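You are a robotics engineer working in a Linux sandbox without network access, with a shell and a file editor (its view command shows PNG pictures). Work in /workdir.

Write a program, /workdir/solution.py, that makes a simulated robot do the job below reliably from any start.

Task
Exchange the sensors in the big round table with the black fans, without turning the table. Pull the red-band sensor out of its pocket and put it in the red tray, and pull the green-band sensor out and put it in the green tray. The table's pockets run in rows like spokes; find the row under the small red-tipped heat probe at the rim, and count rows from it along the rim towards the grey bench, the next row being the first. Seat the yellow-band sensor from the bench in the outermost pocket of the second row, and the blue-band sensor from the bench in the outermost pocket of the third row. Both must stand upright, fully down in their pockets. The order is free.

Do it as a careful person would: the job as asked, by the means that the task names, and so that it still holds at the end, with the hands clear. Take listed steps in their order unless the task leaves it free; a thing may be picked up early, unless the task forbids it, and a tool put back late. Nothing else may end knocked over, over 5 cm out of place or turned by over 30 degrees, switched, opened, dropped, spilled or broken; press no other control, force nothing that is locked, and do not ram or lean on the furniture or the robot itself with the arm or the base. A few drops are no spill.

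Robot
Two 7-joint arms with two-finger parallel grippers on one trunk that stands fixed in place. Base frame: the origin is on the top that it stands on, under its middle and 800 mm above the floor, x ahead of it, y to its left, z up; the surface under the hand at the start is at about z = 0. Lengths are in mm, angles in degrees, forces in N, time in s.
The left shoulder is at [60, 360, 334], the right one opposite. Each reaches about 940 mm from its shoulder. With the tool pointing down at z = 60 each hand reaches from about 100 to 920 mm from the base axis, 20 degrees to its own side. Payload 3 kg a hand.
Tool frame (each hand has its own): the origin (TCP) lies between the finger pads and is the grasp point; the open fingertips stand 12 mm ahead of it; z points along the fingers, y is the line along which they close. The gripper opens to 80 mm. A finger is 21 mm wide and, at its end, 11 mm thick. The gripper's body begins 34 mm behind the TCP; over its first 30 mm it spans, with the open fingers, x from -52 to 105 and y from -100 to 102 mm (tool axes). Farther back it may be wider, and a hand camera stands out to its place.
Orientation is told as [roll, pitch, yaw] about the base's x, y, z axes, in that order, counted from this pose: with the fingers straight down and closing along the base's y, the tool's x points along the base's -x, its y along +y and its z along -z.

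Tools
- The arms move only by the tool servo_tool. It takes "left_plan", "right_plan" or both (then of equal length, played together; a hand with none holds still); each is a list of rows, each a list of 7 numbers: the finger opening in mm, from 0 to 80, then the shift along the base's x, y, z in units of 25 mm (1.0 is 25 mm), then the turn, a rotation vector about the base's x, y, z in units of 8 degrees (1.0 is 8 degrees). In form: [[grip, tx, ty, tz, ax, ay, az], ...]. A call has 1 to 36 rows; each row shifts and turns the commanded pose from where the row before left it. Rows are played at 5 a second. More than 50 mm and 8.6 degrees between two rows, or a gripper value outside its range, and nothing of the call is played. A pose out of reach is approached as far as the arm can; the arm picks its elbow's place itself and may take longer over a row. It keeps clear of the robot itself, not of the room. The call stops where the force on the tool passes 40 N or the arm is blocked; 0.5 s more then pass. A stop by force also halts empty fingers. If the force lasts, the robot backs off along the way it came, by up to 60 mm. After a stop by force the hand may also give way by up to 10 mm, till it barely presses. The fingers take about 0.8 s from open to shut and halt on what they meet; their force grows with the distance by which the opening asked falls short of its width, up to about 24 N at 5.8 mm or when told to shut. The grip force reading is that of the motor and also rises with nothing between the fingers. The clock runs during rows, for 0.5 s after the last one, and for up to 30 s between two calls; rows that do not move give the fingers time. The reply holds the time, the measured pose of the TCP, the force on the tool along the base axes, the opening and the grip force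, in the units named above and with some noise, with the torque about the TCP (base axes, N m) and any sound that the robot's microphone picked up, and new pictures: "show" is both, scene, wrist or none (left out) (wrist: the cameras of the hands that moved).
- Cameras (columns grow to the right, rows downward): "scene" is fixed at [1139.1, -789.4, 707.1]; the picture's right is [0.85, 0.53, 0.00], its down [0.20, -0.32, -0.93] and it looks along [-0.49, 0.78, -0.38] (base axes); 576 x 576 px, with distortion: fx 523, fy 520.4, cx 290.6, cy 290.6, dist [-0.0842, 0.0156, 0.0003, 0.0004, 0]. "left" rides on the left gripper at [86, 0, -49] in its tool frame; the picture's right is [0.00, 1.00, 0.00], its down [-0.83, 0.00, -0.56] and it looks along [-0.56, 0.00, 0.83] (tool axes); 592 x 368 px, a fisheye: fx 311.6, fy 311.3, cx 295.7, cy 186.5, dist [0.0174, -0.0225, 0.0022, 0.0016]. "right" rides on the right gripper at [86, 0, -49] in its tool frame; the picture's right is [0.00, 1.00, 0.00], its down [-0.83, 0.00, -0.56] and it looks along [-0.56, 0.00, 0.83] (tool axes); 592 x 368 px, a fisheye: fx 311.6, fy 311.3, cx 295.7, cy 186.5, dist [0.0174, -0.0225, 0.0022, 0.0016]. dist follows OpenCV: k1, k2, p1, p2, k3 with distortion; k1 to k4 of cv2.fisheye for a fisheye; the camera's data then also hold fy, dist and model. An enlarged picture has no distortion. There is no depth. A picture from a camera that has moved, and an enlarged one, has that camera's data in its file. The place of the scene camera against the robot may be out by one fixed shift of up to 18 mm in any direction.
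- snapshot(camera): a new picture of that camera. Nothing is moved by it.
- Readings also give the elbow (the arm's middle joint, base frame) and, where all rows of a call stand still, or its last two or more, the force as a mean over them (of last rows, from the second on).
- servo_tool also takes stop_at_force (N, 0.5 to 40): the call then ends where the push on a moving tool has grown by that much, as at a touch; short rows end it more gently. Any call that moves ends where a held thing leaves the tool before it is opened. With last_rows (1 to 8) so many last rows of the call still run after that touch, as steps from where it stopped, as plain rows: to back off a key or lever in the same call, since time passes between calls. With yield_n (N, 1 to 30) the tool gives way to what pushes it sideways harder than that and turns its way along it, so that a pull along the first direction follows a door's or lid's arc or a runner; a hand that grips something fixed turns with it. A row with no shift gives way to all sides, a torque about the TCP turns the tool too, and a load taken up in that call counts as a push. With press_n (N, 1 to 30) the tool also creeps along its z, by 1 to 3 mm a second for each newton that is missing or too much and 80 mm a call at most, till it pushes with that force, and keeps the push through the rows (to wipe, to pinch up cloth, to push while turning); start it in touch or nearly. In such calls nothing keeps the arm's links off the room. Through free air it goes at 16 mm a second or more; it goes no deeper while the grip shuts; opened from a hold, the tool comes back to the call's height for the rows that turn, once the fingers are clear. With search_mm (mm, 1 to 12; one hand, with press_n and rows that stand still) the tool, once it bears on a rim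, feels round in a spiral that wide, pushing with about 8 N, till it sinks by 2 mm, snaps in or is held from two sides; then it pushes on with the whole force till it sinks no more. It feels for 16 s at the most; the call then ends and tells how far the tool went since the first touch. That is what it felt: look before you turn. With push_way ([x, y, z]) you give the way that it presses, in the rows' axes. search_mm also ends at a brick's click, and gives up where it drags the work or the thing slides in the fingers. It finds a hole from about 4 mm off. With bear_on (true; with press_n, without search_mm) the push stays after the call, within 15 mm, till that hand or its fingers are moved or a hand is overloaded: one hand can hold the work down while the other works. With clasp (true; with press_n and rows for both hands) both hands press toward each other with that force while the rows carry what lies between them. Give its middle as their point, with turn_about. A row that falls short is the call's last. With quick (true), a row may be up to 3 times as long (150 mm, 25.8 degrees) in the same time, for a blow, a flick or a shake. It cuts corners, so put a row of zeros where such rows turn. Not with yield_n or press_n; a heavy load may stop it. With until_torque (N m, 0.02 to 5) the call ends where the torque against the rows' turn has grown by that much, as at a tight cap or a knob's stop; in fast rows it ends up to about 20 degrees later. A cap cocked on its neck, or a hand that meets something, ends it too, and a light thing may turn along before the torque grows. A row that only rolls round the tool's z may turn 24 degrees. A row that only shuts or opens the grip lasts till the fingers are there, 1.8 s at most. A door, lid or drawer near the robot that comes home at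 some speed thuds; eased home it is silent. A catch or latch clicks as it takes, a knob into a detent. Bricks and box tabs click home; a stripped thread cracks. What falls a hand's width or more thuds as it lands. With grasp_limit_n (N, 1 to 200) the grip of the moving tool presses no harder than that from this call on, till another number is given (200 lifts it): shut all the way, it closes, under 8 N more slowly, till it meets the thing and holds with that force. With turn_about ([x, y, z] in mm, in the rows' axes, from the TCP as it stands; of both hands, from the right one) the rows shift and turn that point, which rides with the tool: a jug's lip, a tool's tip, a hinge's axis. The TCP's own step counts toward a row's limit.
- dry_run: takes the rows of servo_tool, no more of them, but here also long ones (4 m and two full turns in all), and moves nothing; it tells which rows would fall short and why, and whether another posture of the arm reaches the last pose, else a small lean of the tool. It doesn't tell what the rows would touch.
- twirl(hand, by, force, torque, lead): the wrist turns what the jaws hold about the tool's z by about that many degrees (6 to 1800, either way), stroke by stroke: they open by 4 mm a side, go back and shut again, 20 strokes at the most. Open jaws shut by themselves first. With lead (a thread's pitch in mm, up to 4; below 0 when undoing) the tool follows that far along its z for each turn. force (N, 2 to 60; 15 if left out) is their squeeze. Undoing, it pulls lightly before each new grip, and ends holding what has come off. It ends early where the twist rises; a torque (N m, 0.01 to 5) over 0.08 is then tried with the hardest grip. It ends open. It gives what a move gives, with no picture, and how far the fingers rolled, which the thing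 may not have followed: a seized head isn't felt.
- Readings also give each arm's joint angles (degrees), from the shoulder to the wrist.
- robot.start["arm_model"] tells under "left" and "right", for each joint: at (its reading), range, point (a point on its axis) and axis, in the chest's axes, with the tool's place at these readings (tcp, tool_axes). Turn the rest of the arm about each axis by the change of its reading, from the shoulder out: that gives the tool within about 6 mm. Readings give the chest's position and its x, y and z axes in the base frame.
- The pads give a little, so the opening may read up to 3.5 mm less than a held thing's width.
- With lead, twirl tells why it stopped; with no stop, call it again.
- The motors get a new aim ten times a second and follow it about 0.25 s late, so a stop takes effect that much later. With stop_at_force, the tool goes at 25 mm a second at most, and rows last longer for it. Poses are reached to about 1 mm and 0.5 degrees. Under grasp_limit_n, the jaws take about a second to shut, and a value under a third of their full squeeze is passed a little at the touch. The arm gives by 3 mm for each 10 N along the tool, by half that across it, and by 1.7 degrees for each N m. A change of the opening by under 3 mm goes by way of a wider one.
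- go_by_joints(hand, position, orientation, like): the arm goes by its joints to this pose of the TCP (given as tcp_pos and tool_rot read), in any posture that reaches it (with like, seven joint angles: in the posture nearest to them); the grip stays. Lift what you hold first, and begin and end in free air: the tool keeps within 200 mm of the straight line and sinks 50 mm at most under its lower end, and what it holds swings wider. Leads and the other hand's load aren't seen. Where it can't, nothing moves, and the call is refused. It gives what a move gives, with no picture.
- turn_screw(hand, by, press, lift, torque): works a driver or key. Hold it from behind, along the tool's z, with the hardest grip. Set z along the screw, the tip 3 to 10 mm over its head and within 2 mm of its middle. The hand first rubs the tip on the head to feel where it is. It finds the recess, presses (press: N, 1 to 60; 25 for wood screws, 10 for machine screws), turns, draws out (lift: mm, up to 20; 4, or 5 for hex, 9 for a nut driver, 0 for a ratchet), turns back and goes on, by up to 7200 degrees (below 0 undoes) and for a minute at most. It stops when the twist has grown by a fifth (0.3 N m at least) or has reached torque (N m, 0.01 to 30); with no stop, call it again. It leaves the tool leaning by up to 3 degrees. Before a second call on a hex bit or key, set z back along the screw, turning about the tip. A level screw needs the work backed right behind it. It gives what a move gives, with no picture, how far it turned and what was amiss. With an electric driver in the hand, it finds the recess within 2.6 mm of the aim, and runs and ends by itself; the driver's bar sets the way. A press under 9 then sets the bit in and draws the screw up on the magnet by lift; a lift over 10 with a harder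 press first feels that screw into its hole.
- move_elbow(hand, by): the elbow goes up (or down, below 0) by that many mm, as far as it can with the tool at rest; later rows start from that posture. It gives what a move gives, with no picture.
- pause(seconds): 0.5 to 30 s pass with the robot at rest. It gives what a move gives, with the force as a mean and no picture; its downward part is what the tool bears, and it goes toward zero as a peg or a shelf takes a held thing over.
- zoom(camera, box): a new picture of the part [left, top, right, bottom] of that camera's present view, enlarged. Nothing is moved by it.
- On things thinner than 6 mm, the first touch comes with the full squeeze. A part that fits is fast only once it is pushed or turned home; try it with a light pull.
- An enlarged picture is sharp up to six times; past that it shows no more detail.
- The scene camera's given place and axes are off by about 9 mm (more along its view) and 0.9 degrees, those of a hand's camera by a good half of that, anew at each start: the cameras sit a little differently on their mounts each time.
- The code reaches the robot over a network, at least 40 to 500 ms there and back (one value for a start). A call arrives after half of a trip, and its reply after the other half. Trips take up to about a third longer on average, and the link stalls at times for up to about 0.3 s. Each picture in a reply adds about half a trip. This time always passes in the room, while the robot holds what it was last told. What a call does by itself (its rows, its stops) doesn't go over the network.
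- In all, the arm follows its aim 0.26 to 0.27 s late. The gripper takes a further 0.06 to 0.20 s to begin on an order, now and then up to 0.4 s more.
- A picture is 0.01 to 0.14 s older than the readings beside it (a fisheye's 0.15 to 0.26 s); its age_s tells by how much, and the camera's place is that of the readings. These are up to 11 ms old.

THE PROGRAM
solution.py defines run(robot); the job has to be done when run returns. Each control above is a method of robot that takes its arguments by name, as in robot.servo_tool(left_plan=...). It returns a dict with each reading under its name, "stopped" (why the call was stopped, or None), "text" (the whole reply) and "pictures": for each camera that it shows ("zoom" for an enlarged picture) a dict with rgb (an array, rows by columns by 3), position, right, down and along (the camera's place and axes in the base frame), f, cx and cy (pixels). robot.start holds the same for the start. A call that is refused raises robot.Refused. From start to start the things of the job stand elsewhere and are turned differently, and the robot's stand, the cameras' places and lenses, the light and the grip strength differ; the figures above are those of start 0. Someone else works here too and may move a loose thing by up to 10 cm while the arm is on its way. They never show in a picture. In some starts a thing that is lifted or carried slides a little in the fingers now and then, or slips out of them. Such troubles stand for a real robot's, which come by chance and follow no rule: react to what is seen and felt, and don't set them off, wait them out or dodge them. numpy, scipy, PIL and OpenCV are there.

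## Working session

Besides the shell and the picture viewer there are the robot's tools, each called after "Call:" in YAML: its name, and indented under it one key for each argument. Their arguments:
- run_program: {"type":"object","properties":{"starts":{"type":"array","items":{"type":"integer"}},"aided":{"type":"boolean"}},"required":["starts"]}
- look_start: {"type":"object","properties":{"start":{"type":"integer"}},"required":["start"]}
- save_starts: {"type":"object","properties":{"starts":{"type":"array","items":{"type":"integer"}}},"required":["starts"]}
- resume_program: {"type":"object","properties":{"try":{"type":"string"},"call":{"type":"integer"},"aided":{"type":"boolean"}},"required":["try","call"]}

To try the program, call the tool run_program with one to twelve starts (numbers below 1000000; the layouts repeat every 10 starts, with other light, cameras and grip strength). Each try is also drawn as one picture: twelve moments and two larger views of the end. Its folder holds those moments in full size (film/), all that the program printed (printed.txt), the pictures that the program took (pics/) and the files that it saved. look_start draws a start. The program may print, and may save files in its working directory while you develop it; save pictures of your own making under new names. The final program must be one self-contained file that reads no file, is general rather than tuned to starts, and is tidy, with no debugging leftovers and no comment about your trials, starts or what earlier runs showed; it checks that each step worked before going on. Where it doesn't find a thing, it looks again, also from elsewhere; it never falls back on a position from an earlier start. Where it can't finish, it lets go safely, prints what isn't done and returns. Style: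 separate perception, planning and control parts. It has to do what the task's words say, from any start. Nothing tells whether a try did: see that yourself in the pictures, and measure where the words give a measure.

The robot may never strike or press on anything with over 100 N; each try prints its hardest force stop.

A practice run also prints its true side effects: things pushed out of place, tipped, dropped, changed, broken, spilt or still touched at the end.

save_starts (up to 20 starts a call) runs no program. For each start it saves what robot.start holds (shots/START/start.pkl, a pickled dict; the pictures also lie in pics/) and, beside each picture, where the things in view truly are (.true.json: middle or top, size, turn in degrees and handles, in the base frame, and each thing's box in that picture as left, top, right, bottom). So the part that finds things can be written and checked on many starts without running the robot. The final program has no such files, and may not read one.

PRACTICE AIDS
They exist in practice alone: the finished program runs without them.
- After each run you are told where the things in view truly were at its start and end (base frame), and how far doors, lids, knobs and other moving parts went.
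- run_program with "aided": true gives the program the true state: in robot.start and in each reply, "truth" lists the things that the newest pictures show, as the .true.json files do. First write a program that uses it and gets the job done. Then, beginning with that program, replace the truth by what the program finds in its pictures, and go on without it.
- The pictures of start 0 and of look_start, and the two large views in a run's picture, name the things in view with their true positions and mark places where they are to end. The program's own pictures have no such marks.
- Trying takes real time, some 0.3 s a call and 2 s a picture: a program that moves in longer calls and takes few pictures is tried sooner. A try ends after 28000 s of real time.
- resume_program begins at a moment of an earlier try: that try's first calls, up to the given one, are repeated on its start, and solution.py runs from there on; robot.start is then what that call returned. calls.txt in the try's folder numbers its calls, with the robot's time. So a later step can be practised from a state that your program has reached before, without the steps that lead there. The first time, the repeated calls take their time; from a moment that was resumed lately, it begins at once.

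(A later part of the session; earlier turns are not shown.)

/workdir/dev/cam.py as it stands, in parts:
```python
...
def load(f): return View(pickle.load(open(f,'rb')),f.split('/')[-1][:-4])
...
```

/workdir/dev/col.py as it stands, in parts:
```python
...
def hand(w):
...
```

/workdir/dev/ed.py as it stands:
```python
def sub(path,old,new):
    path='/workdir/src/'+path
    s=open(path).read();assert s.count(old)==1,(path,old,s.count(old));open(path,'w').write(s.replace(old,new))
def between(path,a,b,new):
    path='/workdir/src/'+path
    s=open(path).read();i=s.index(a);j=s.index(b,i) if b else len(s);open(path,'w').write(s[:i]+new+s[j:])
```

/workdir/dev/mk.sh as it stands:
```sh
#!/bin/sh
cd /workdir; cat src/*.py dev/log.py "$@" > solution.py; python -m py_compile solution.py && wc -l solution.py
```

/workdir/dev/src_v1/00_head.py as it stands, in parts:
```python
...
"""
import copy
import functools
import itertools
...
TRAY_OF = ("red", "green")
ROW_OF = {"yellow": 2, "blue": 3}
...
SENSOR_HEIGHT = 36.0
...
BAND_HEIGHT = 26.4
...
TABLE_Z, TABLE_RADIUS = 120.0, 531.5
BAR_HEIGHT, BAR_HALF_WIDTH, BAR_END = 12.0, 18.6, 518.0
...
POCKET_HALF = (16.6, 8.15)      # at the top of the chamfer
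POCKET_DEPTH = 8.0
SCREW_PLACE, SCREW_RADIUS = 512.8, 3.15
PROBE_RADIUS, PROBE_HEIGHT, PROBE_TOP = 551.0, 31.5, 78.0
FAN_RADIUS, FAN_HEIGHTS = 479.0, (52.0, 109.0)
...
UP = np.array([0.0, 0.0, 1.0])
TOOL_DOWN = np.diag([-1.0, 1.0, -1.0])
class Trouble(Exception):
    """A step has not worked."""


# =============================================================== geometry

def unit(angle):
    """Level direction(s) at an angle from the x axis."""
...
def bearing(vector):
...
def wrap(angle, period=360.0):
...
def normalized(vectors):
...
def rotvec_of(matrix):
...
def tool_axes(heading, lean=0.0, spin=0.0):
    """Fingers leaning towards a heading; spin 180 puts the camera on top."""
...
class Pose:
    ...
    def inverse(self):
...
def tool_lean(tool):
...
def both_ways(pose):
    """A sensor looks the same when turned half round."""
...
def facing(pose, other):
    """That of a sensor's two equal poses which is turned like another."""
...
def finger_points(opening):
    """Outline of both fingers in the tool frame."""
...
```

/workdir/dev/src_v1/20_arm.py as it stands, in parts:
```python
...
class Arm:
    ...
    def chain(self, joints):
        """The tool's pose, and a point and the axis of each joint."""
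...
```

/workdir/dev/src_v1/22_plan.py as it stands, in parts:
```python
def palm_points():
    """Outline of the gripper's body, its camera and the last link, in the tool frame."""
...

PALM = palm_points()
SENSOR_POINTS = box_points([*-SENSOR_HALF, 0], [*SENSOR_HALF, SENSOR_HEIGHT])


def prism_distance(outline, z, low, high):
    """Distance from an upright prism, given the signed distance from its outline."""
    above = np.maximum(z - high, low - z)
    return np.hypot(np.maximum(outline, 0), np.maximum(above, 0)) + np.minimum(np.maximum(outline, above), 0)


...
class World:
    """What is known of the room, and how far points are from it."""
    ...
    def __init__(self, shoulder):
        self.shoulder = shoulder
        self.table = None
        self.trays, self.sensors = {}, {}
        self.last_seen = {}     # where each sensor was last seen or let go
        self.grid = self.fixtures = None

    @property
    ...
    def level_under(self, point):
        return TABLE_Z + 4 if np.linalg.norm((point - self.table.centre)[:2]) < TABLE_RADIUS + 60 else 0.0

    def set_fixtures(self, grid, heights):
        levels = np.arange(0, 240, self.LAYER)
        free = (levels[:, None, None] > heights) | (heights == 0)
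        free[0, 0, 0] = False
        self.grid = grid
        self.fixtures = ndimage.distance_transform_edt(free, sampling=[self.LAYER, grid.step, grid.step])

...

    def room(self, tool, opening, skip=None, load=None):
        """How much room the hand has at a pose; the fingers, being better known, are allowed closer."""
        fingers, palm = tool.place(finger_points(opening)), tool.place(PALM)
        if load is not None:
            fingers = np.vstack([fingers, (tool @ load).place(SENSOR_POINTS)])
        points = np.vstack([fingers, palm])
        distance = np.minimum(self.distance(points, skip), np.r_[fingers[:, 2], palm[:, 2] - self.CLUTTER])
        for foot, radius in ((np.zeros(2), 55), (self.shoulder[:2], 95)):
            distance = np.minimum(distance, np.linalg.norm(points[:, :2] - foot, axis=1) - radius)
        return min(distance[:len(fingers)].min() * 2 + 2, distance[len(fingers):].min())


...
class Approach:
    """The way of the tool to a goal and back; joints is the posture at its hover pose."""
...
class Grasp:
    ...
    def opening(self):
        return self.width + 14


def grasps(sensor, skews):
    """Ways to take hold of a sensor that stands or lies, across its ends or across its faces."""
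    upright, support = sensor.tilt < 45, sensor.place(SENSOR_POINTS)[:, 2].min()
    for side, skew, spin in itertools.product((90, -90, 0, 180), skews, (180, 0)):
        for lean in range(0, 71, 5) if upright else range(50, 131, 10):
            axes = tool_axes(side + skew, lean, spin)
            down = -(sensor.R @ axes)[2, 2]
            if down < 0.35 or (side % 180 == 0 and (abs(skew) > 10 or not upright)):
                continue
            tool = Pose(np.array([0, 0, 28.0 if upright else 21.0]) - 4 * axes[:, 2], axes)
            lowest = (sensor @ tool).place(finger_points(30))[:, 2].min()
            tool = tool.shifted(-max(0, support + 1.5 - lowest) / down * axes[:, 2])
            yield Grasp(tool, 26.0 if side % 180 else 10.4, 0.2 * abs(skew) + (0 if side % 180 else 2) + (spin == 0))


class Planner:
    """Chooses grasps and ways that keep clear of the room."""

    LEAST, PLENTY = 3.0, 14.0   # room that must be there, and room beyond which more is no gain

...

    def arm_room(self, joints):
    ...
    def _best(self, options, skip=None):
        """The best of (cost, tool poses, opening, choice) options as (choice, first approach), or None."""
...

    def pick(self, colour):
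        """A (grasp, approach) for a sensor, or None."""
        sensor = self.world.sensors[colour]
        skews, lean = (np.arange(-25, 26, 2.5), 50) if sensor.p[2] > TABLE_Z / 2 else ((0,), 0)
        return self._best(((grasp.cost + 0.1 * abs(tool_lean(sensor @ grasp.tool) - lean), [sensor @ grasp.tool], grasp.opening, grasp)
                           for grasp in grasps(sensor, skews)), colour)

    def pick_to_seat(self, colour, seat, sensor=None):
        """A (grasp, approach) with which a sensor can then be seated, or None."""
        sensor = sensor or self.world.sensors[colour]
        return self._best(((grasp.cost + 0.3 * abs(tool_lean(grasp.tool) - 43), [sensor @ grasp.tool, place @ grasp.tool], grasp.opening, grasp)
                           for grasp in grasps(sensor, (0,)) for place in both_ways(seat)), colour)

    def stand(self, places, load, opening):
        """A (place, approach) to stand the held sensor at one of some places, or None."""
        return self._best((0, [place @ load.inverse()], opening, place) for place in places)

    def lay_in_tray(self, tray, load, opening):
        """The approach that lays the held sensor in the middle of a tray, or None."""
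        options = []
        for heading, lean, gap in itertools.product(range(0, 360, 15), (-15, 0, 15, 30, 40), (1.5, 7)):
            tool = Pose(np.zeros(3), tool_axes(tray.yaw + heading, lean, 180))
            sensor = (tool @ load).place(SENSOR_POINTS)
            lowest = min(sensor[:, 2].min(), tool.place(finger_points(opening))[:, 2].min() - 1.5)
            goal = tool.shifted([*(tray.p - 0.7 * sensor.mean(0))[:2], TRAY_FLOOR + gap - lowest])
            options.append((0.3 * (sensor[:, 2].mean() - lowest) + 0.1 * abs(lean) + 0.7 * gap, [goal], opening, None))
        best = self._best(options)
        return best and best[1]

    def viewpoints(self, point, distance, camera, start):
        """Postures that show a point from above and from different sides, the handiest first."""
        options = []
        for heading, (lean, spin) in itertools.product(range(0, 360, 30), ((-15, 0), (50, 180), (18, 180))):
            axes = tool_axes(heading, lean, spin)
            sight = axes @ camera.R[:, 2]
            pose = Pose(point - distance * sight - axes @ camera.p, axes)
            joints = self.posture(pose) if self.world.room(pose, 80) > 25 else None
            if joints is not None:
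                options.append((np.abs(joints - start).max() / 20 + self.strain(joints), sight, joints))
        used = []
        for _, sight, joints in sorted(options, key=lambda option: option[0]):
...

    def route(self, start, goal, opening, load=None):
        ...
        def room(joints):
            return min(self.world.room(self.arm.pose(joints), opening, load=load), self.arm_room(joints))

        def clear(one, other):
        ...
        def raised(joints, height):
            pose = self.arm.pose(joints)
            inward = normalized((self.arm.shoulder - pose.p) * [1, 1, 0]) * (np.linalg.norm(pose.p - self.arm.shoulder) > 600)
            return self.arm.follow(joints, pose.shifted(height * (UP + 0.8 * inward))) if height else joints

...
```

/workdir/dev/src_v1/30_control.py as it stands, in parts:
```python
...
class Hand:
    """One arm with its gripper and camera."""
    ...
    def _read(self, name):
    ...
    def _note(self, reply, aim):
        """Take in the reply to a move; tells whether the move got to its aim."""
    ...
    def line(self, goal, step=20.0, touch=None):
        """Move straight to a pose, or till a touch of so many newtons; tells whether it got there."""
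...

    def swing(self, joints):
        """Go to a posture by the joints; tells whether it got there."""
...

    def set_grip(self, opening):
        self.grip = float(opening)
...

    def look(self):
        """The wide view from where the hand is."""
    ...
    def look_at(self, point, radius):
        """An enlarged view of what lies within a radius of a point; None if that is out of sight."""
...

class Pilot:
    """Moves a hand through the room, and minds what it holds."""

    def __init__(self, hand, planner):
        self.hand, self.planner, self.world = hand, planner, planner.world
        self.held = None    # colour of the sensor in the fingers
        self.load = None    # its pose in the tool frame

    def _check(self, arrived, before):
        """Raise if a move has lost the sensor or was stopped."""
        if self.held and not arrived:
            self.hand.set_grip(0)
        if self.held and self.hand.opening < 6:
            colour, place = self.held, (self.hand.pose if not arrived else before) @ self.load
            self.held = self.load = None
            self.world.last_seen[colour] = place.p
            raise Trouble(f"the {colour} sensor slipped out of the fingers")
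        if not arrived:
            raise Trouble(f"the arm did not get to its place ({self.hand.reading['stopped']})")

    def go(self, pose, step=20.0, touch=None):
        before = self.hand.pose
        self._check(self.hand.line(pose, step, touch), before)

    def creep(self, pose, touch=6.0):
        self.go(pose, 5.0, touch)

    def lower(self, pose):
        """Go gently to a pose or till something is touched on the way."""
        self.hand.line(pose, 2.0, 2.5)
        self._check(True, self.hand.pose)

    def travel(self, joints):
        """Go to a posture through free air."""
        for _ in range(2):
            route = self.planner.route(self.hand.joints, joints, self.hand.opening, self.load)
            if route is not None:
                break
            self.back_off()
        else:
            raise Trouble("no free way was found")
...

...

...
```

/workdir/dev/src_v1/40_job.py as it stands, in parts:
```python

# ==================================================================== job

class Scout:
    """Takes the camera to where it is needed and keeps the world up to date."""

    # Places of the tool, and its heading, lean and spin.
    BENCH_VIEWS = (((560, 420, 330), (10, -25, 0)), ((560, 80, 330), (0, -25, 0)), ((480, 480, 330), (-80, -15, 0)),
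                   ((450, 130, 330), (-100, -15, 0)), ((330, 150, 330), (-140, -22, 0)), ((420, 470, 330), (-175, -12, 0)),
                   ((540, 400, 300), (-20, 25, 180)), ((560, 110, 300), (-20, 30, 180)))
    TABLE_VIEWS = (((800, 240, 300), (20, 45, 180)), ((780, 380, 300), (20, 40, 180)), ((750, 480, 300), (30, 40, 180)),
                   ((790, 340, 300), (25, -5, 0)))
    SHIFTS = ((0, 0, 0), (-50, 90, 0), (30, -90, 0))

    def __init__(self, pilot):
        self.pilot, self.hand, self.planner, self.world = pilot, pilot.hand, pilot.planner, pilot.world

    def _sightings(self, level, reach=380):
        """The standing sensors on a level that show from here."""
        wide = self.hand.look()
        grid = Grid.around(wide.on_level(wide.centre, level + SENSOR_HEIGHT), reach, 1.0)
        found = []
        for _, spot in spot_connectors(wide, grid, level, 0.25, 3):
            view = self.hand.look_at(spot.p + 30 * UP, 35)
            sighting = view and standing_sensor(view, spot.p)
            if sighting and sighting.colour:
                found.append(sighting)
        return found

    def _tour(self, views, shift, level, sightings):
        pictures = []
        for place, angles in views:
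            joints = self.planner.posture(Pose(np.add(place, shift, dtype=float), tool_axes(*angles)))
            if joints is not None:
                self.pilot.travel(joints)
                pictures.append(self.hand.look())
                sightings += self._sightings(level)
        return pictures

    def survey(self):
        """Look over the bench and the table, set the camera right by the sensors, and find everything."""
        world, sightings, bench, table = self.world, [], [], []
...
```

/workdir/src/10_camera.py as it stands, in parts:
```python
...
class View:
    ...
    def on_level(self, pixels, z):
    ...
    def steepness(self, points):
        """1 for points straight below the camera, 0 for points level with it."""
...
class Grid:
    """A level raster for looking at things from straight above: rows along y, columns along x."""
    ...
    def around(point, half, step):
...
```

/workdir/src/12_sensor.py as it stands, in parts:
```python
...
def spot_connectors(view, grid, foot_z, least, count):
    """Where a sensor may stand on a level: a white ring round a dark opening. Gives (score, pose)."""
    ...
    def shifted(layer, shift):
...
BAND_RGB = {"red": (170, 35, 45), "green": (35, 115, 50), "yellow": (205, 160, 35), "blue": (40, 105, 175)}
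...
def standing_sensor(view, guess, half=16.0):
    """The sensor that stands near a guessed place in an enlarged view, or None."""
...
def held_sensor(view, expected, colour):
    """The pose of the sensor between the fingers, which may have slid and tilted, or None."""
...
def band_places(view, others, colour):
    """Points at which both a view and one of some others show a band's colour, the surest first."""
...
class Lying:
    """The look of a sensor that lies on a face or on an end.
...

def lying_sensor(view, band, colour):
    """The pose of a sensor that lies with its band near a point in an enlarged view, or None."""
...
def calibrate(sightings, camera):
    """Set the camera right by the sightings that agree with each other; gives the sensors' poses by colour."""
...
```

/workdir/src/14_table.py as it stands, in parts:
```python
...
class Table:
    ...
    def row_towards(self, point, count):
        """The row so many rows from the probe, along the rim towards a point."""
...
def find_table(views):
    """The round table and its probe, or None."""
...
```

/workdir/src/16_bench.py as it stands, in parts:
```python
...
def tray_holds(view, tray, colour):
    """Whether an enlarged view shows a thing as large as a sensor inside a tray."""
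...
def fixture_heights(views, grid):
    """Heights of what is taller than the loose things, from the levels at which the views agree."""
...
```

```bash
cd /workdir; python - <<'E'
import sys;sys.path.insert(0,'dev')
from ed import *
sub('00_head.py','''    """A step has not worked."""
''','''    """A step has not worked."""


class DeadEnd(Trouble):
    """A step can't work as things stand."""
''')
sub('22_plan.py','''        self.last_seen = {}     # where each sensor was last seen or let go
''','''        self.last_seen = {}     # where each sensor was last seen or let go
        self.spots = []         # places where the bench is known to be flat
''')
sub('22_plan.py','''    def set_fixtures(''','''    def note_sensor(self, colour, pose):
        if pose.tilt > 45:
            lowest = support_of(pose)[2]
            level = min((0, TABLE_Z, TABLE_Z + BAR_HEIGHT), key=lambda z: abs(z - lowest))
            pose = pose.shifted((level - lowest) * UP) if abs(level - lowest) < 5 else pose
        elif pose.p[2] < 4 and not any(np.linalg.norm(pose.p - spot) < 20 for spot in self.spots):
            self.spots.append(pose.p * [1, 1, 0])
        self.sensors[colour] = facing(pose, self.sensors.get(colour, pose))
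        self.last_seen[colour] = pose.p

    def set_fixtures(''')
sub('22_plan.py','''def prism_distance(''','''def support_of(sensor):
    """The point under the middle of a sensor on which it rests."""
    points = sensor.place(SENSOR_POINTS)
    return np.r_[points.mean(0)[:2], points[:, 2].min()]


def prism_distance(''')
sub('22_plan.py','def room(self, tool, opening, skip=None, load=None):','def room(self, tool, opening, skip=None, load=None, floor=0.0):')
sub('22_plan.py','''        distance = np.minimum(self.distance(points, skip), np.r_[fingers[:, 2], palm[:, 2] - self.CLUTTER])
''','''        heights = np.r_[fingers[:, 2] - floor, palm[:, 2] - max(floor, self.CLUTTER)]
        distance = np.minimum(self.distance(points, skip), heights)
''')
between('22_plan.py','def grasps(','class Planner','''def grasps(sensor, skews):
    """Ways to take hold of a sensor that stands or lies, across its ends or across its faces."""
    upright, support = sensor.tilt < 45, support_of(sensor)[2]
    for side, skew, spin in itertools.product((90, -90, 0, 180), skews, (180, 0)):
        for lean in range(0, 71, 5) if upright else range(50, 131, 5):
            axes = tool_axes(side + skew, lean, spin)
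            down = -(sensor.R @ axes)[2, 2]
            if down < 0.35 or (side % 180 == 0 and abs(skew) > 10):
                continue
            tool = Pose(np.array([0, 0, 28.0 if upright else 21.0]) - 4 * axes[:, 2], axes)
            lowest = (sensor @ tool).place(finger_points(30))[:, 2].min()
            tool = tool.shifted(-max(0, support + 1.5 - lowest) / down * axes[:, 2])
            yield Grasp(tool, 26.0 if side % 180 else 10.4, 0.2 * abs(skew) + (0 if side % 180 else 2) + (spin == 0))


''')
sub('22_plan.py','return self.width + 14','return self.width + FINGER_PLAY')
sub('22_plan.py','PALM = palm_points()\n','PALM = palm_points()\nFINGER_PLAY = 14.0      # by how much the open fingers stand wider than the sensor\n')
between('22_plan.py','    def pick(self','    def lay_in_tray','''    def pick(self, colour):
        """A (grasp, approach) for a sensor, or None."""
        sensor, options = self.world.sensors[colour], []
        skews, lean = (np.arange(-25, 26, 2.5), 50) if sensor.p[2] > TABLE_Z / 2 else ((0,), 0)
        for grasp in grasps(sensor, skews):
            goal = sensor @ grasp.tool
            options.append((grasp.cost + 0.1 * abs(tool_lean(goal) - lean), [goal], grasp.opening, grasp))
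        return self._best(options, colour)

    def pick_to_seat(self, colour, seat, sensor):
        """A (grasp, approach) with which a sensor can then be seated while the camera sees its mouth, or None."""
        options = []
        for grasp, place in itertools.product(grasps(sensor, (0,)), both_ways(seat)):
            lean, camera_on_top = tool_lean(grasp.tool), grasp.tool.R[2, 0] > 0
            if camera_on_top and 27 < lean < 97:
                goals = [sensor @ grasp.tool, place @ grasp.tool]
                options.append((grasp.cost + 0.3 * abs(lean - 43), goals, grasp.opening, grasp))
        return self._best(options, colour)

    def stand(self, places, load, opening):
        """The approach that brings the held sensor to one of some poses, or None."""
        best = self._best((0, [place @ load.inverse()], opening, None) for place in places)
        return best and best[1]

    def set_down(self, colour, seat, origin, load, opening):
        """The approach that sets the held sensor down on the bench as it is best taken for its seat, or None."""
        rest, best, best_room = origin.shifted(-support_of(origin)), None, 0.0
        for spot in sorted(self.world.spots, key=lambda spot: np.linalg.norm(spot - origin.p)):
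            for yaw in range(0, 360, 30):
                place = Pose.upright(spot, yaw) @ rest
                way = self.stand([place], load, opening)
                again = way and self.pick_to_seat(colour, seat, place)
                room = min(way.room, again[1].room) - again[1].strain if again else 0.0
                if room > best_room:
                    best, best_room = way, room
            if best_room > 2 * self.LEAST:
                break
        return best

''')
sub('22_plan.py','''            joints = self.posture(pose) if self.world.room(pose, 80) > 25 else None
''','''            in_sight = self.world.distance(point - np.arange(50, distance, 8.0)[:, None] * sight).min() > 2
            joints = self.posture(pose) if in_sight and self.world.room(pose, 80) > 25 else None
''')
sub('22_plan.py','''            return min(self.world.room(self.arm.pose(joints), opening, load=load), self.arm_room(joints))
''','''            hand = self.world.room(self.arm.pose(joints), opening, load=load, floor=SENSOR_HEIGHT)
            return min(hand, self.arm_room(joints))
''')
sub('22_plan.py','''            inward = normalized((self.arm.shoulder - pose.p) * [1, 1, 0]) * (np.linalg.norm(pose.p - self.arm.shoulder) > 600)
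''','''            inward = self.arm.shoulder - pose.p
            inward = normalized(inward * [1, 1, 0]) * (np.linalg.norm(inward) > 600)
''')
sub('12_sensor.py','''def lying_sensor(''','''def band_top(pose):
    """The highest point of the band of a sensor that lies."""
    return pose.place(BAND_HEIGHT * UP) - Lying(on_face=abs(pose.R[2, 1]) > 0.7).sensor.p[2] * UP


def lying_sensor(''')

between('30_control.py','    def swing(self','    def set_grip','''    def swing(self, joints, splits=2):
        """Go to a posture by the joints, in stages if the whole way is refused; tells whether it got there."""
        goal = self.arm.pose(joints)
        angles = Rotation.from_matrix(goal.R @ TOOL_DOWN).as_euler("xyz", degrees=True)
        try:
            reply = self.robot.go_by_joints(hand=self.side, position=goal.p.tolist(), orientation=angles.tolist(),
                                            like=joints.tolist())
        except self.robot.Refused:
            halfway = (self.joints + joints) / 2
            return splits > 0 and self.swing(halfway, splits - 1) and self.swing(joints, splits - 1)
        return self._note(reply, goal)

''')
between('30_control.py','class Pilot',None,'''class Pilot:
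    """Moves a hand through the room, and minds what it holds."""

    def __init__(self, hand, planner):
        self.hand, self.planner, self.world = hand, planner, planner.world
        self.held = None        # colour of the sensor in the fingers
        self.load = None        # its pose in the tool frame
        self.origin = None      # its pose before it was picked up

    @property
    def loose(self):
        """The opening that lets go of the held sensor."""
        return round(self.hand.opening) + FINGER_PLAY - 1

    def _check(self, arrived=True):
        """Raise if a move has lost the sensor or has not got to its end."""
        why = self.hand.reading["stopped"]
        if self.held and why:
            self.hand.set_grip(0)
        if self.held and self.hand.opening < 6:
            self._part()
            raise Trouble("the sensor slipped out of the fingers")
        if not arrived:
            raise Trouble(f"the arm was stopped: {why}") if why else DeadEnd("the arm can't get to its place")

    def _part(self):
        place = self.hand.pose @ self.load
        self.world.last_seen[self.held] = place.p
        self.held = self.load = None
        return place

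    def go(self, pose, step=20.0):
        self._check(self.hand.line(pose, step))

    def creep(self, pose, touch=6.0):
        """Go slowly to a pose; a touch on the way is a trouble."""
        self._check(self.hand.line(pose, 5.0, touch))

    def lower(self, pose):
        """Go gently to a pose or till something is touched on the way."""
        self.hand.line(pose, 2.0, 2.5)
        self._check()

    def travel(self, joints, opening=None):
        """Go to a posture through free air and come to rest; there, empty fingers take an opening."""
        def route():
            return self.planner.route(self.hand.joints, joints, self.hand.opening, self.load)

        postures = route()
        if postures is None:
            self.back_off()
            postures = route()
        if postures is None:
            raise DeadEnd("no free way was found")
        for posture in postures:
            self._check(self.hand.swing(posture))
        self.hand.set_grip(self.hand.grip if self.held or opening is None else opening)
        self._check()

    def back_off(self):
        """Leave a tight place by the way with the most room, as far as that goes."""
        pose = self.hand.pose

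        def room(shift):
            return sum(min(self.world.room(pose.shifted(t * shift), self.hand.opening, load=self.load), 25.0)
                       for t in (0.15, 0.3, 0.6, 1.0))

        shifts = [60 * normalized(UP * share - pose.R[:, 2] * (1 - share)) for share in (0.5, 0.0, 1.0)]
        self.hand.line(pose.shifted(max(shifts, key=room)), 5.0, 12.0)
        self._check()

    def close_on(self, colour, grasp):
        """Shut the fingers; tells whether they hold a thing as wide as the sensor."""
        self.hand.set_grip(0)
        if abs(self.hand.opening - grasp.width) > 3.5:
            self.hand.set_grip(grasp.opening)
            return False
        self.held, self.load, self.origin = colour, grasp.tool.inverse(), self.world.sensors.pop(colour)
        return True

    def lift(self):
        way = Approach(self.hand.aim)
        self.creep(way.above, 15.0)
        self.go(way.hover, 10.0)

    def release(self):
        """Let go of the sensor where it is, and draw the fingers away from it."""
        way, colour, opening = Approach(self.hand.aim), self.held, self.loose
        self.world.sensors[colour] = self._part()
        self.hand.set_grip(opening)
        self.creep(way.behind)
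        self.go(way.hover)

    def put(self, way):
        """From the hover pose, bring the sensor down till it touches and let go; tells whether it got low enough."""
        self.creep(way.behind)
        self.lower(way.goal)
        if not self.hand.pose.near(way.goal, 14, 3):
            self.go(way.hover)
            return False
        self.release()
        return True
''')
open('src/40_job.py','w').write('''

# ==================================================================== job

class Scout:
    """Takes the camera to where it is needed and keeps the world up to date."""

    # Places of the tool, with its heading, lean and spin, and shifts of them for further tours.
    BENCH_VIEWS = (((560, 420, 330), (10, -25, 0)), ((560, 80, 330), (0, -25, 0)),
                   ((480, 480, 330), (-80, -15, 0)), ((450, 130, 330), (-100, -15, 0)),
                   ((330, 150, 330), (-140, -22, 0)), ((420, 470, 330), (-175, -12, 0)),
                   ((540, 400, 300), (-20, 25, 180)), ((560, 110, 300), (-20, 30, 180)))
    TABLE_VIEWS = (((800, 240, 300), (20, 45, 180)), ((780, 380, 300), (20, 40, 180)),
                   ((750, 480, 300), (30, 40, 180)), ((790, 340, 300), (25, -5, 0)))
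    SHIFTS = ((0, 0, 0), (-50, 90, 0), (30, -90, 0))

    def __init__(self, pilot):
        self.pilot, self.hand, self.planner, self.world = pilot, pilot.hand, pilot.planner, pilot.world

    def _visit(self, postures):
        """Go to those of some postures to which there is a way; gives the view from each."""
        for joints in postures:
            try:
                self.pilot.travel(joints, 80)
            except DeadEnd:
                continue
            yield self.hand.look()

    def _tour(self, views, shift=(0, 0, 0)):
        poses = (Pose(np.add(place, shift, dtype=float), tool_axes(*angles)) for place, angles in views)
        return self._visit(joints for joints in map(self.planner.posture, poses) if joints is not None)

    def views_of(self, point, distance, count=3):
        """Bring the camera over a point, from a different side each time."""
        postures = self.planner.viewpoints(point, distance, self.hand.camera_mount, self.hand.joints)
        return itertools.islice(self._visit(postures), count)

    def _sightings(self, level, reach):
        """The standing sensors on a level that show from here."""
        wide = self.hand.look()
        grid = Grid.around(wide.on_level(wide.centre, level + SENSOR_HEIGHT), reach, 1.0)
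        found = []
        for _, spot in spot_connectors(wide, grid, level, 0.25, 3):
            if self.world.table is None or self.world.level_under(spot.p) == level:
                view = self.hand.look_at(spot.p + 30 * UP, 35)
                sighting = view and standing_sensor(view, spot.p)
                if sighting and sighting.colour:
                    found.append(sighting)
        return found

    def _note_trays(self, view):
        seen = {colour: pose for colour in TRAY_OF if (pose := find_tray(view, colour))}
        self.world.trays.update(seen)
        return seen

    def survey(self):
        """Look over the bench and the table, set the camera right by the sensors, and find everything."""
        world, sightings, bench, table = self.world, [], [], []
        for shift in self.SHIFTS:
            if len(world.trays) < len(TRAY_OF) or not set(ROW_OF) <= set(world.sensors):
                for view in self._tour(self.BENCH_VIEWS, shift):
                    bench.append(view)
                    sightings += self._sightings(0.0, 380)
            if not world.table or not set(TRAY_OF) <= set(world.sensors):
                for view in self._tour(self.TABLE_VIEWS, shift):
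                    table.append(view)
                    sightings += self._sightings(SEAT_Z, 380)
            for colour, pose in calibrate(sightings, self.hand.camera).items():
                world.note_sensor(colour, pose)
            world.table = find_table(table) if table else None
            for view in bench:
                self._note_trays(view)
        if not (world.table and bench):
            raise Trouble("the table and its probe were not found")
        eyes = np.array([view.pose.p for view in bench])
        grid = Grid(eyes.min(0) - 350, eyes.max(0) + 300, 3.0)
        world.set_fixtures(grid, fixture_heights(bench, grid))

    def glance(self, *levels):
        """Take note of the trays and the standing sensors that show from here; gives those sensors' colours."""
        self._note_trays(self.hand.look())
        seen = [s for level in levels for s in self._sightings(level, 260) if s.colour != self.pilot.held]
        for sighting in seen:
            self.world.note_sensor(sighting.colour, sighting.pose)
        return [sighting.colour for sighting in seen]

    def confirm(self, colour):
        """Look closely at a sensor where it was last seen; tells whether it is there."""
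        known = self.world.sensors.get(colour)
        view = known and self.hand.look_at(known.place([0, 0, 26]), 35)
        if not view:
            return False
        if known.tilt > 45:
            pose = lying_sensor(view, band_top(known), colour)
        else:
            seen = standing_sensor(view, known.p)
            same = seen and (seen.colour == colour if seen.colour else np.linalg.norm(seen.pose.p - known.p) < 6)
            pose = same and seen.pose
        if pose:
            self.world.note_sensor(colour, pose)
        return bool(pose)

    def _find_by_band(self, colour, earlier):
        """Look closely where this view and an earlier one show a band's colour; tells whether the sensor is there."""
        for place in band_places(self.hand.look(), earlier, colour)[:3]:
            view = self.hand.look_at(place, 38)
            seen = view and standing_sensor(view, place - BAND_HEIGHT * UP)
            pose = seen.pose if seen and seen.colour == colour else view and lying_sensor(view, place, colour)
            if pose:
                self.world.note_sensor(colour, pose)
                return True
        return False

    def find_sensor(self, colour):
        """Look for a sensor that is not where it was: near there first, then everywhere."""
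        last, earlier = self.world.last_seen.get(colour, self.world.bench), []
        near = self.views_of(np.r_[last[:2], self.world.level_under(last)], 260, 4)
        for view in itertools.chain(near, self._tour(self.BENCH_VIEWS + self.TABLE_VIEWS)):
            if colour in self.glance(0.0, SEAT_Z) or self._find_by_band(colour, earlier[-3:]):
                return
            earlier.append(view)
        raise DeadEnd("the sensor was not found")

    def find_tray(self, colour):
        """Make sure of a tray's place: from here, or from over its last place, or else from everywhere."""
        last = self.world.trays[colour].p if colour in self.world.trays else self.world.bench
        for view in itertools.chain([self.hand.look()], self.views_of(last, 300, 2), self.views_of(last, 430),
                                    self._tour(self.BENCH_VIEWS)):
            if colour in self._note_trays(view):
                return
        raise DeadEnd("its tray was not found")

    def pocket(self, expected):
        """The seat in a pocket as it shows from here, or None."""
        view = self.hand.look_at(expected.p + POCKET_DEPTH * UP, 36)
        return view and find_pocket(view, expected)

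    def find_pocket(self, expected):
        for _ in self.views_of(expected.p + POCKET_DEPTH * UP, 170):
            if seat := self.pocket(expected):
                return seat
        raise DeadEnd("its pocket was not found")

    def check_load(self):
        """Measure how the sensor lies in the fingers, unless a fan hides it."""
        expected = self.hand.pose @ self.pilot.load
        view = self.hand.look_at(expected.place([0, 0, 30]), 30)
        pose = view and held_sensor(view, expected, self.pilot.held)
        if pose:
            self.pilot.load = self.hand.pose.inverse() @ pose
        return bool(pose)

    def is_in_tray(self, colour):
        """Whether the tray of a colour is seen to hold its sensor."""
        self.find_tray(colour)
        for view in itertools.chain([self.hand.look()], self.views_of(self.world.trays[colour].p, 260, 2)):
            tray = self.world.trays[colour]
            close = view.steepness(tray.p) > 0.55 and self.hand.look_at(tray.p, 70)
            if close and tray_holds(close, tray, colour):
                return True
        return False

    def is_seated(self, colour, seat):
        """Whether a sensor is seen to stand on the floor of its pocket."""
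        for view in itertools.chain([self.hand.look()], self.views_of(seat.p + SENSOR_HEIGHT * UP, 170)):
            if np.linalg.norm(view.pose.p - seat.p) < 260 and self.confirm(colour):
                off = (self.pocket(seat) or seat).inverse() @ self.world.sensors[colour]
                if np.abs(off.p).max() < 2.8 and abs(wrap(off.yaw, 180)) < 12:
                    return True
        return False


class Job:
    """The steps of the exchange, each checked and tried anew if it has not worked."""

    ROUNDS, TRIES = 3, 4

    def __init__(self, robot):
        self.hand, self.idle_hand = Hand(robot, "left"), Hand(robot, "right")
        self.world = World(self.hand.arm.shoulder)
        self.planner = Planner(self.hand.arm, self.world)
        self.pilot = Pilot(self.hand, self.planner)
        self.scout = Scout(self.pilot)
        self.home = self.hand.joints
        self.seats, self.done = {}, set()

    def work(self):
        if not self.attempt("survey", self.prepare):
            return
        for _ in range(self.ROUNDS):
            for colour in [*TRAY_OF, *sorted(ROW_OF, key=self._room_to_take, reverse=True)]:
                step = self.put_in_tray if colour in TRAY_OF else self.seat
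                if colour not in self.done and self.attempt(f"{colour}-band sensor", step, colour):
                    self.done.add(colour)
                if self.pilot.held and not self.attempt("letting go", self.let_go):
                    return
            self.attempt("last look", self.review)
            if len(self.done) == len(TRAY_OF) + len(ROW_OF):
                return

    def finish(self):
        """Clear the hand and tell what is not done."""
        if self.pilot.held:
            self.attempt("letting go", self.let_go)
        self.attempt("parking", self.pilot.travel, self.home)
        for colour in [*TRAY_OF, *ROW_OF]:
            goal = "in its tray" if colour in TRAY_OF else f"seated in row {ROW_OF[colour]}"
            print(f"{'Done' if colour in self.done else 'NOT DONE'}: {colour}-band sensor {goal}.")

    def attempt(self, name, step, *arguments):
        """Try a step a few times, backing off after each trouble; tells whether it has worked."""
        for _ in range(self.TRIES):
            try:
                step(*arguments)
                return True
            except Trouble as trouble:
                print(f"{name}: {trouble}")
                with contextlib.suppress(Trouble):
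                    self.pilot.back_off()
                if isinstance(trouble, DeadEnd):
                    break
        return False

    def prepare(self):
        self.idle_hand.line(Pose(self.idle_hand.arm.shoulder + [340, -60, 50], tool_axes(0)), 35.0)
        self.scout.survey()
        for colour, count in ROW_OF.items():
            self.seats[colour] = self.world.table.pocket(self.world.table.row_towards(self.world.bench, count))

    def review(self):
        """Look again at all that counts as done."""
        for colour in [*ROW_OF, *TRAY_OF]:
            if colour in self.done and not self._in_place(colour):
                self.done.remove(colour)
                self.world.sensors.pop(colour, None)

    def _in_place(self, colour):
        return self.scout.is_in_tray(colour) if colour in TRAY_OF else self.scout.is_seated(colour, self.seats[colour])

    def _plan_to_seat(self, colour):
        return self.planner.pick_to_seat(colour, self.seats[colour], self.world.sensors[colour])

    def _room_to_take(self, colour):
        choice = colour in self.world.sensors and colour not in self.done and self._plan_to_seat(colour)
        return min(choice[1].room, self.planner.PLENTY) if choice else 0.0

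    def take(self, colour, plan):
        """Pick a sensor up; plan gives the grasp and the approach for its present place."""
        world, pilot, scout = self.world, self.pilot, self.scout
        for _ in range(5):
            if colour not in world.sensors:
                scout.find_sensor(colour)
            planned, choice = world.sensors[colour], plan(colour)
            if choice is None:
                del world.sensors[colour]
                raise DeadEnd("there is no room to take hold of it")
            grasp, way = choice
            pilot.travel(way.joints, grasp.opening)
            scout.glance(world.level_under(planned.p))
            if not scout.confirm(colour):
                del world.sensors[colour]
                continue
            way = Approach(world.sensors[colour] @ grasp.tool)
            if planned.near(world.sensors[colour], 8, 6) and world.room(way.goal, grasp.opening, colour) > 1:
                if self._reach_in(colour, grasp, way):
                    pilot.lift()
                    return
                pilot.creep(way.behind)
                pilot.go(way.hover)
        raise Trouble("it could not be picked up")

    def _reach_in(self, colour, grasp, way):
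        """From the hover pose to the shut fingers, looking again on the way."""
        planned = self.world.sensors[colour]
        self.pilot.creep(way.behind)
        if not (self.scout.confirm(colour) and planned.near(self.world.sensors[colour], 4, 4)):
            return False
        self.pilot.creep(self.world.sensors[colour] @ grasp.tool, 4.0)
        return self.pilot.close_on(colour, grasp)

    def put_in_tray(self, colour):
        if not self.pilot.held:
            if colour not in self.world.sensors and self._in_place(colour):
                return
            self.take(colour, self.planner.pick)
        self._lay_in(colour)
        if not self._in_place(colour):
            raise Trouble("it is not seen in its tray")

    def _lay_in(self, tray_colour):
        world, pilot, colour = self.world, self.pilot, self.pilot.held
        if tray_colour not in world.trays:
            self.scout.find_tray(tray_colour)
        for _ in range(4):
            tray = world.trays[tray_colour]
            way = self.planner.lay_in_tray(tray, pilot.load, pilot.loose)
            if way is None:
                raise DeadEnd("its tray can't be reached")
            pilot.travel(way.joints)
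            self.scout.find_tray(tray_colour)
            if tray.near(world.trays[tray_colour], 5, 6, 180):
                if not self.hand.pose.near(way.hover, 5, 5):
                    pilot.travel(way.joints)
                if pilot.put(way):
                    del world.sensors[colour]
                    return
        raise Trouble("it could not be laid in the tray")

    def seat(self, colour):
        pilot, scout, expected, seat = self.pilot, self.scout, self.seats[colour], None
        if not pilot.held:
            self.take(colour, lambda _: self._plan_to_seat(colour) or self.planner.pick(colour))
        for _ in range(5):
            scout.check_load()
            way = self.planner.stand(both_ways(expected), pilot.load, pilot.loose)
            if way is None:
                break
            pilot.travel(way.joints)
            seat = scout.pocket(expected) or seat
            if seat is None:
                seat = scout.find_pocket(expected)
            elif self._insert(seat):
                pilot.release()
                if not self._in_place(colour):
                    raise Trouble("it is not seen fully down in its pocket")
                return
        self.let_go()
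        raise Trouble("it has to be taken hold of in another way")

    def _insert(self, seat):
        """From the hover pose down into a pocket; tells whether the sensor is on its floor."""
        pilot = self.pilot
        seat = facing(seat, self.hand.pose @ pilot.load)

        def way():
            self.scout.check_load()
            return Approach(seat @ pilot.load.inverse())

        first = way()
        if not self.hand.pose.near(first.hover, 15, 12):
            return False
        pilot.creep(first.goal.shifted(20 * UP))
        second = way()
        pilot.creep(second.above, 3.0)
        pilot.lower(second.goal.shifted(-2.5 * UP))
        self.scout.check_load()
        if (self.hand.pose @ pilot.load).near(seat, 3.5, 6):
            return True
        pilot.lift()
        return False

    def let_go(self):
        """Set the held sensor down: as it is best taken again, or where it came from, or else in a tray."""
        pilot, colour = self.pilot, self.pilot.held
        if not colour:
            return
        way = colour in ROW_OF and self.planner.set_down(colour, self.seats[colour], pilot.origin, pilot.load, pilot.loose)
        way = way or self.planner.stand(both_ways(pilot.origin), pilot.load, pilot.loose)
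        if way:
            pilot.travel(way.joints)
            if pilot.put(Approach(way.goal.shifted(-2 * UP))):
                return
        for tray_colour in list(self.world.trays):
            with contextlib.suppress(DeadEnd):
                self._lay_in(tray_colour)
                return
        raise DeadEnd("there is no place to set the sensor down")


def run(robot):
    job = Job(robot)
    try:
        job.work()
    except robot.Refused as refusal:
        print(f"A call was refused: {refusal}")
    job.finish()
''')
sub('00_head.py','import copy\n','import contextlib\nimport copy\n')
sub('00_head.py','POCKET_DEPTH = 8.0\n','POCKET_DEPTH = 8.0\nSEAT_Z = TABLE_Z + BAR_HEIGHT - POCKET_DEPTH\n')
sub('22_plan.py','return TABLE_Z + 4 if','return SEAT_Z if')
E
cat > dev/log.py <<'E'

# ---- development logging
import pickle
np.set_printoptions(suppress=True,precision=1,linewidth=200)
_out=open('log.txt','w',buffering=1)
def LOG(*a): print(*[round(float(x),2) if isinstance(x,float) else x for x in a],file=_out)
def _P(p): return None if not p else f"{p.p} y{p.yaw:.1f} t{p.tilt:.1f}"
def _wrap(cls,name,fmt):
    f=getattr(cls,name)
    def g(self,*a,**k):
        try: r=f(self,*a,**k)
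        except Trouble as e: LOG(' !',_n[0],name,e);raise
        m=fmt(self,r,*a,**k)
        if m: LOG(m)
        return r
    setattr(cls,name,g)
_n=[0]
def _count(robot):
    for nm in('servo_tool','go_by_joints','snapshot','zoom'):
        def mk(f):
            def g(**k):
                try: r=f(**k)
                except robot.Refused as e: LOG('  REFUSED',_n[0],e,{a:np.round(b,1) for a,b in k.items() if a in('position','like')});raise
                _n[0]+=1;return r
            return g
        setattr(robot,nm,mk(getattr(robot,nm)))
_wrap(Hand,'_note',lambda s,r,reply,aim:None if r else f"  #{_n[0]} t{reply['t']:.0f} STOP {str(reply['stopped'])[:75]} at {s.pose.p} short {aim.p-s.pose.p} F {s._read('force')} w{s.opening}")
_wrap(Scout,'survey',lambda s,r:(np.save('err.npy',s.hand.camera.error),pickle.dump((s.world.grid.low,s.world.grid.xy.shape,np.packbits(s.world.fixtures==0),s.world.fixtures.shape),open('fix.pkl','wb')),f"#{_n[0]} survey cam {s.hand.camera.error} table {s.world.table.centre} {s.world.table.probe_row:.1f} "+' '.join(f'{c}:{_P(p)}' for c,p in[*s.world.sensors.items(),*s.world.trays.items()]))[-1])
_wrap(Scout,'confirm',lambda s,r,c:f"  #{_n[0]} confirm {c} {r} {_P(s.world.sensors.get(c))}")
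_wrap(Scout,'check_load',lambda s,r:f"  #{_n[0]} load {r} {s.pilot.load.p} {rotvec_of(s.pilot.load.R@s._l0.T)} w{s.hand.opening} at {_P(s.hand.pose@s.pilot.load)}" if hasattr(s,'_l0') else None)
_wrap(Scout,'pocket',lambda s,r,e:f"  #{_n[0]} pocket {_P(r)}")
_wrap(Scout,'find_tray',lambda s,r,c:f"  #{_n[0]} tray {c} {_P(s.world.trays[c])}")
_wrap(Scout,'find_sensor',lambda s,r,c:f"  #{_n[0]} found {c} {_P(s.world.sensors[c])}")
def _cl(s,r,c,g):
    Scout._l0=g.tool.R.T
    R=s.hand.pose.R;return f"#{_n[0]} t{s.hand.reading['t']:.0f} close {c} {r} w{s.hand.opening} h{bearing(R[:,2]):.0f} l{tool_lean(s.hand.pose):.0f} load {g.tool.inverse().p} q{s.hand.joints.round()}"
_wrap(Pilot,'close_on',_cl)
_wrap(Pilot,'_part',lambda s,r:f"#{_n[0]} t{s.hand.reading['t']:.0f} release {_P(r)}")
_wrap(Pilot,'_check',lambda *a:None)
_wrap(Pilot,'back_off',lambda s,r:f"  #{_n[0]} back_off to {s.hand.pose.p}")
_wrap(Job,'_in_place',lambda s,r,c:f"#{_n[0]} in place {c} {r}")
_wrap(Job,'take',lambda *a:None);_wrap(Job,'seat',lambda *a:None)
_wrap(Job,'let_go',lambda *a:f"#{_n[0]} let go")
_wrap(Pilot,'travel',lambda *a:None)
def _dump(name):
    f=globals()[name]
    def g(*a):
        r=f(*a);v=a[0]
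        pickle.dump((dict(k=_n[0],told=(v.told.p,v.told.R),hand=(v.hand.p,v.hand.R),err=v.camera.error),[(x.p,x.R) if isinstance(x,Pose) else x for x in a[1:]]),open(f'{name}_{_n[0]}.pkl','wb'))
        LOG(f'    #{_n[0]} {name}',a[1],_P(r));return r
    globals()[name]=g
_dump('lying_sensor')
_run=run
def run(robot):
    _count(robot)
    _run(robot)
E
cat > dev/drop.py <<'E'

# ---- practice only: make the sensors fall over on the bench, then let the job find them
_prep=Job.prepare
def _prepare(self):
    _prep(self);p=self.pilot
    for i,c in enumerate(ROW_OF):
      try:
        if i==0:
            self.take(c,lambda _:self._plan_to_seat(c) or self.planner.pick(c))
            t=self.hand.pose;h=bearing(t.R[:,2]);o=p.origin.p
            g=Pose(np.array([o[0],o[1],60.]),tool_axes(h,-10,180));p.go(g.shifted(50*UP));p.go(g)
        else:
            self.take(c,self.planner.pick);o=p.origin.p
            p.go(Pose(np.array([o[0],o[1],170.]),self.hand.pose.R))
        p._part();self.hand.set_grip(50);p.go(self.hand.pose.shifted(60*UP))
      except Trouble as e: print('drop',e)
Job.prepare=_prepare
E
sh dev/mk.sh dev/drop.py
```

```text
1805 solution.py
```

```bash
cd /workdir; python - <<'E'
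import sys;sys.path.insert(0,'dev')
from ed import *
sub('40_job.py','''                self._note_trays(view)
        if not''','''                self._note_trays(view)
            if world.table and len(world.trays) == len(TRAY_OF) and len(world.sensors) == len(BAND_RGB):
                break
        if not''')
E
sh dev/mk.sh dev/drop.py
```

```text
1807 solution.py
```

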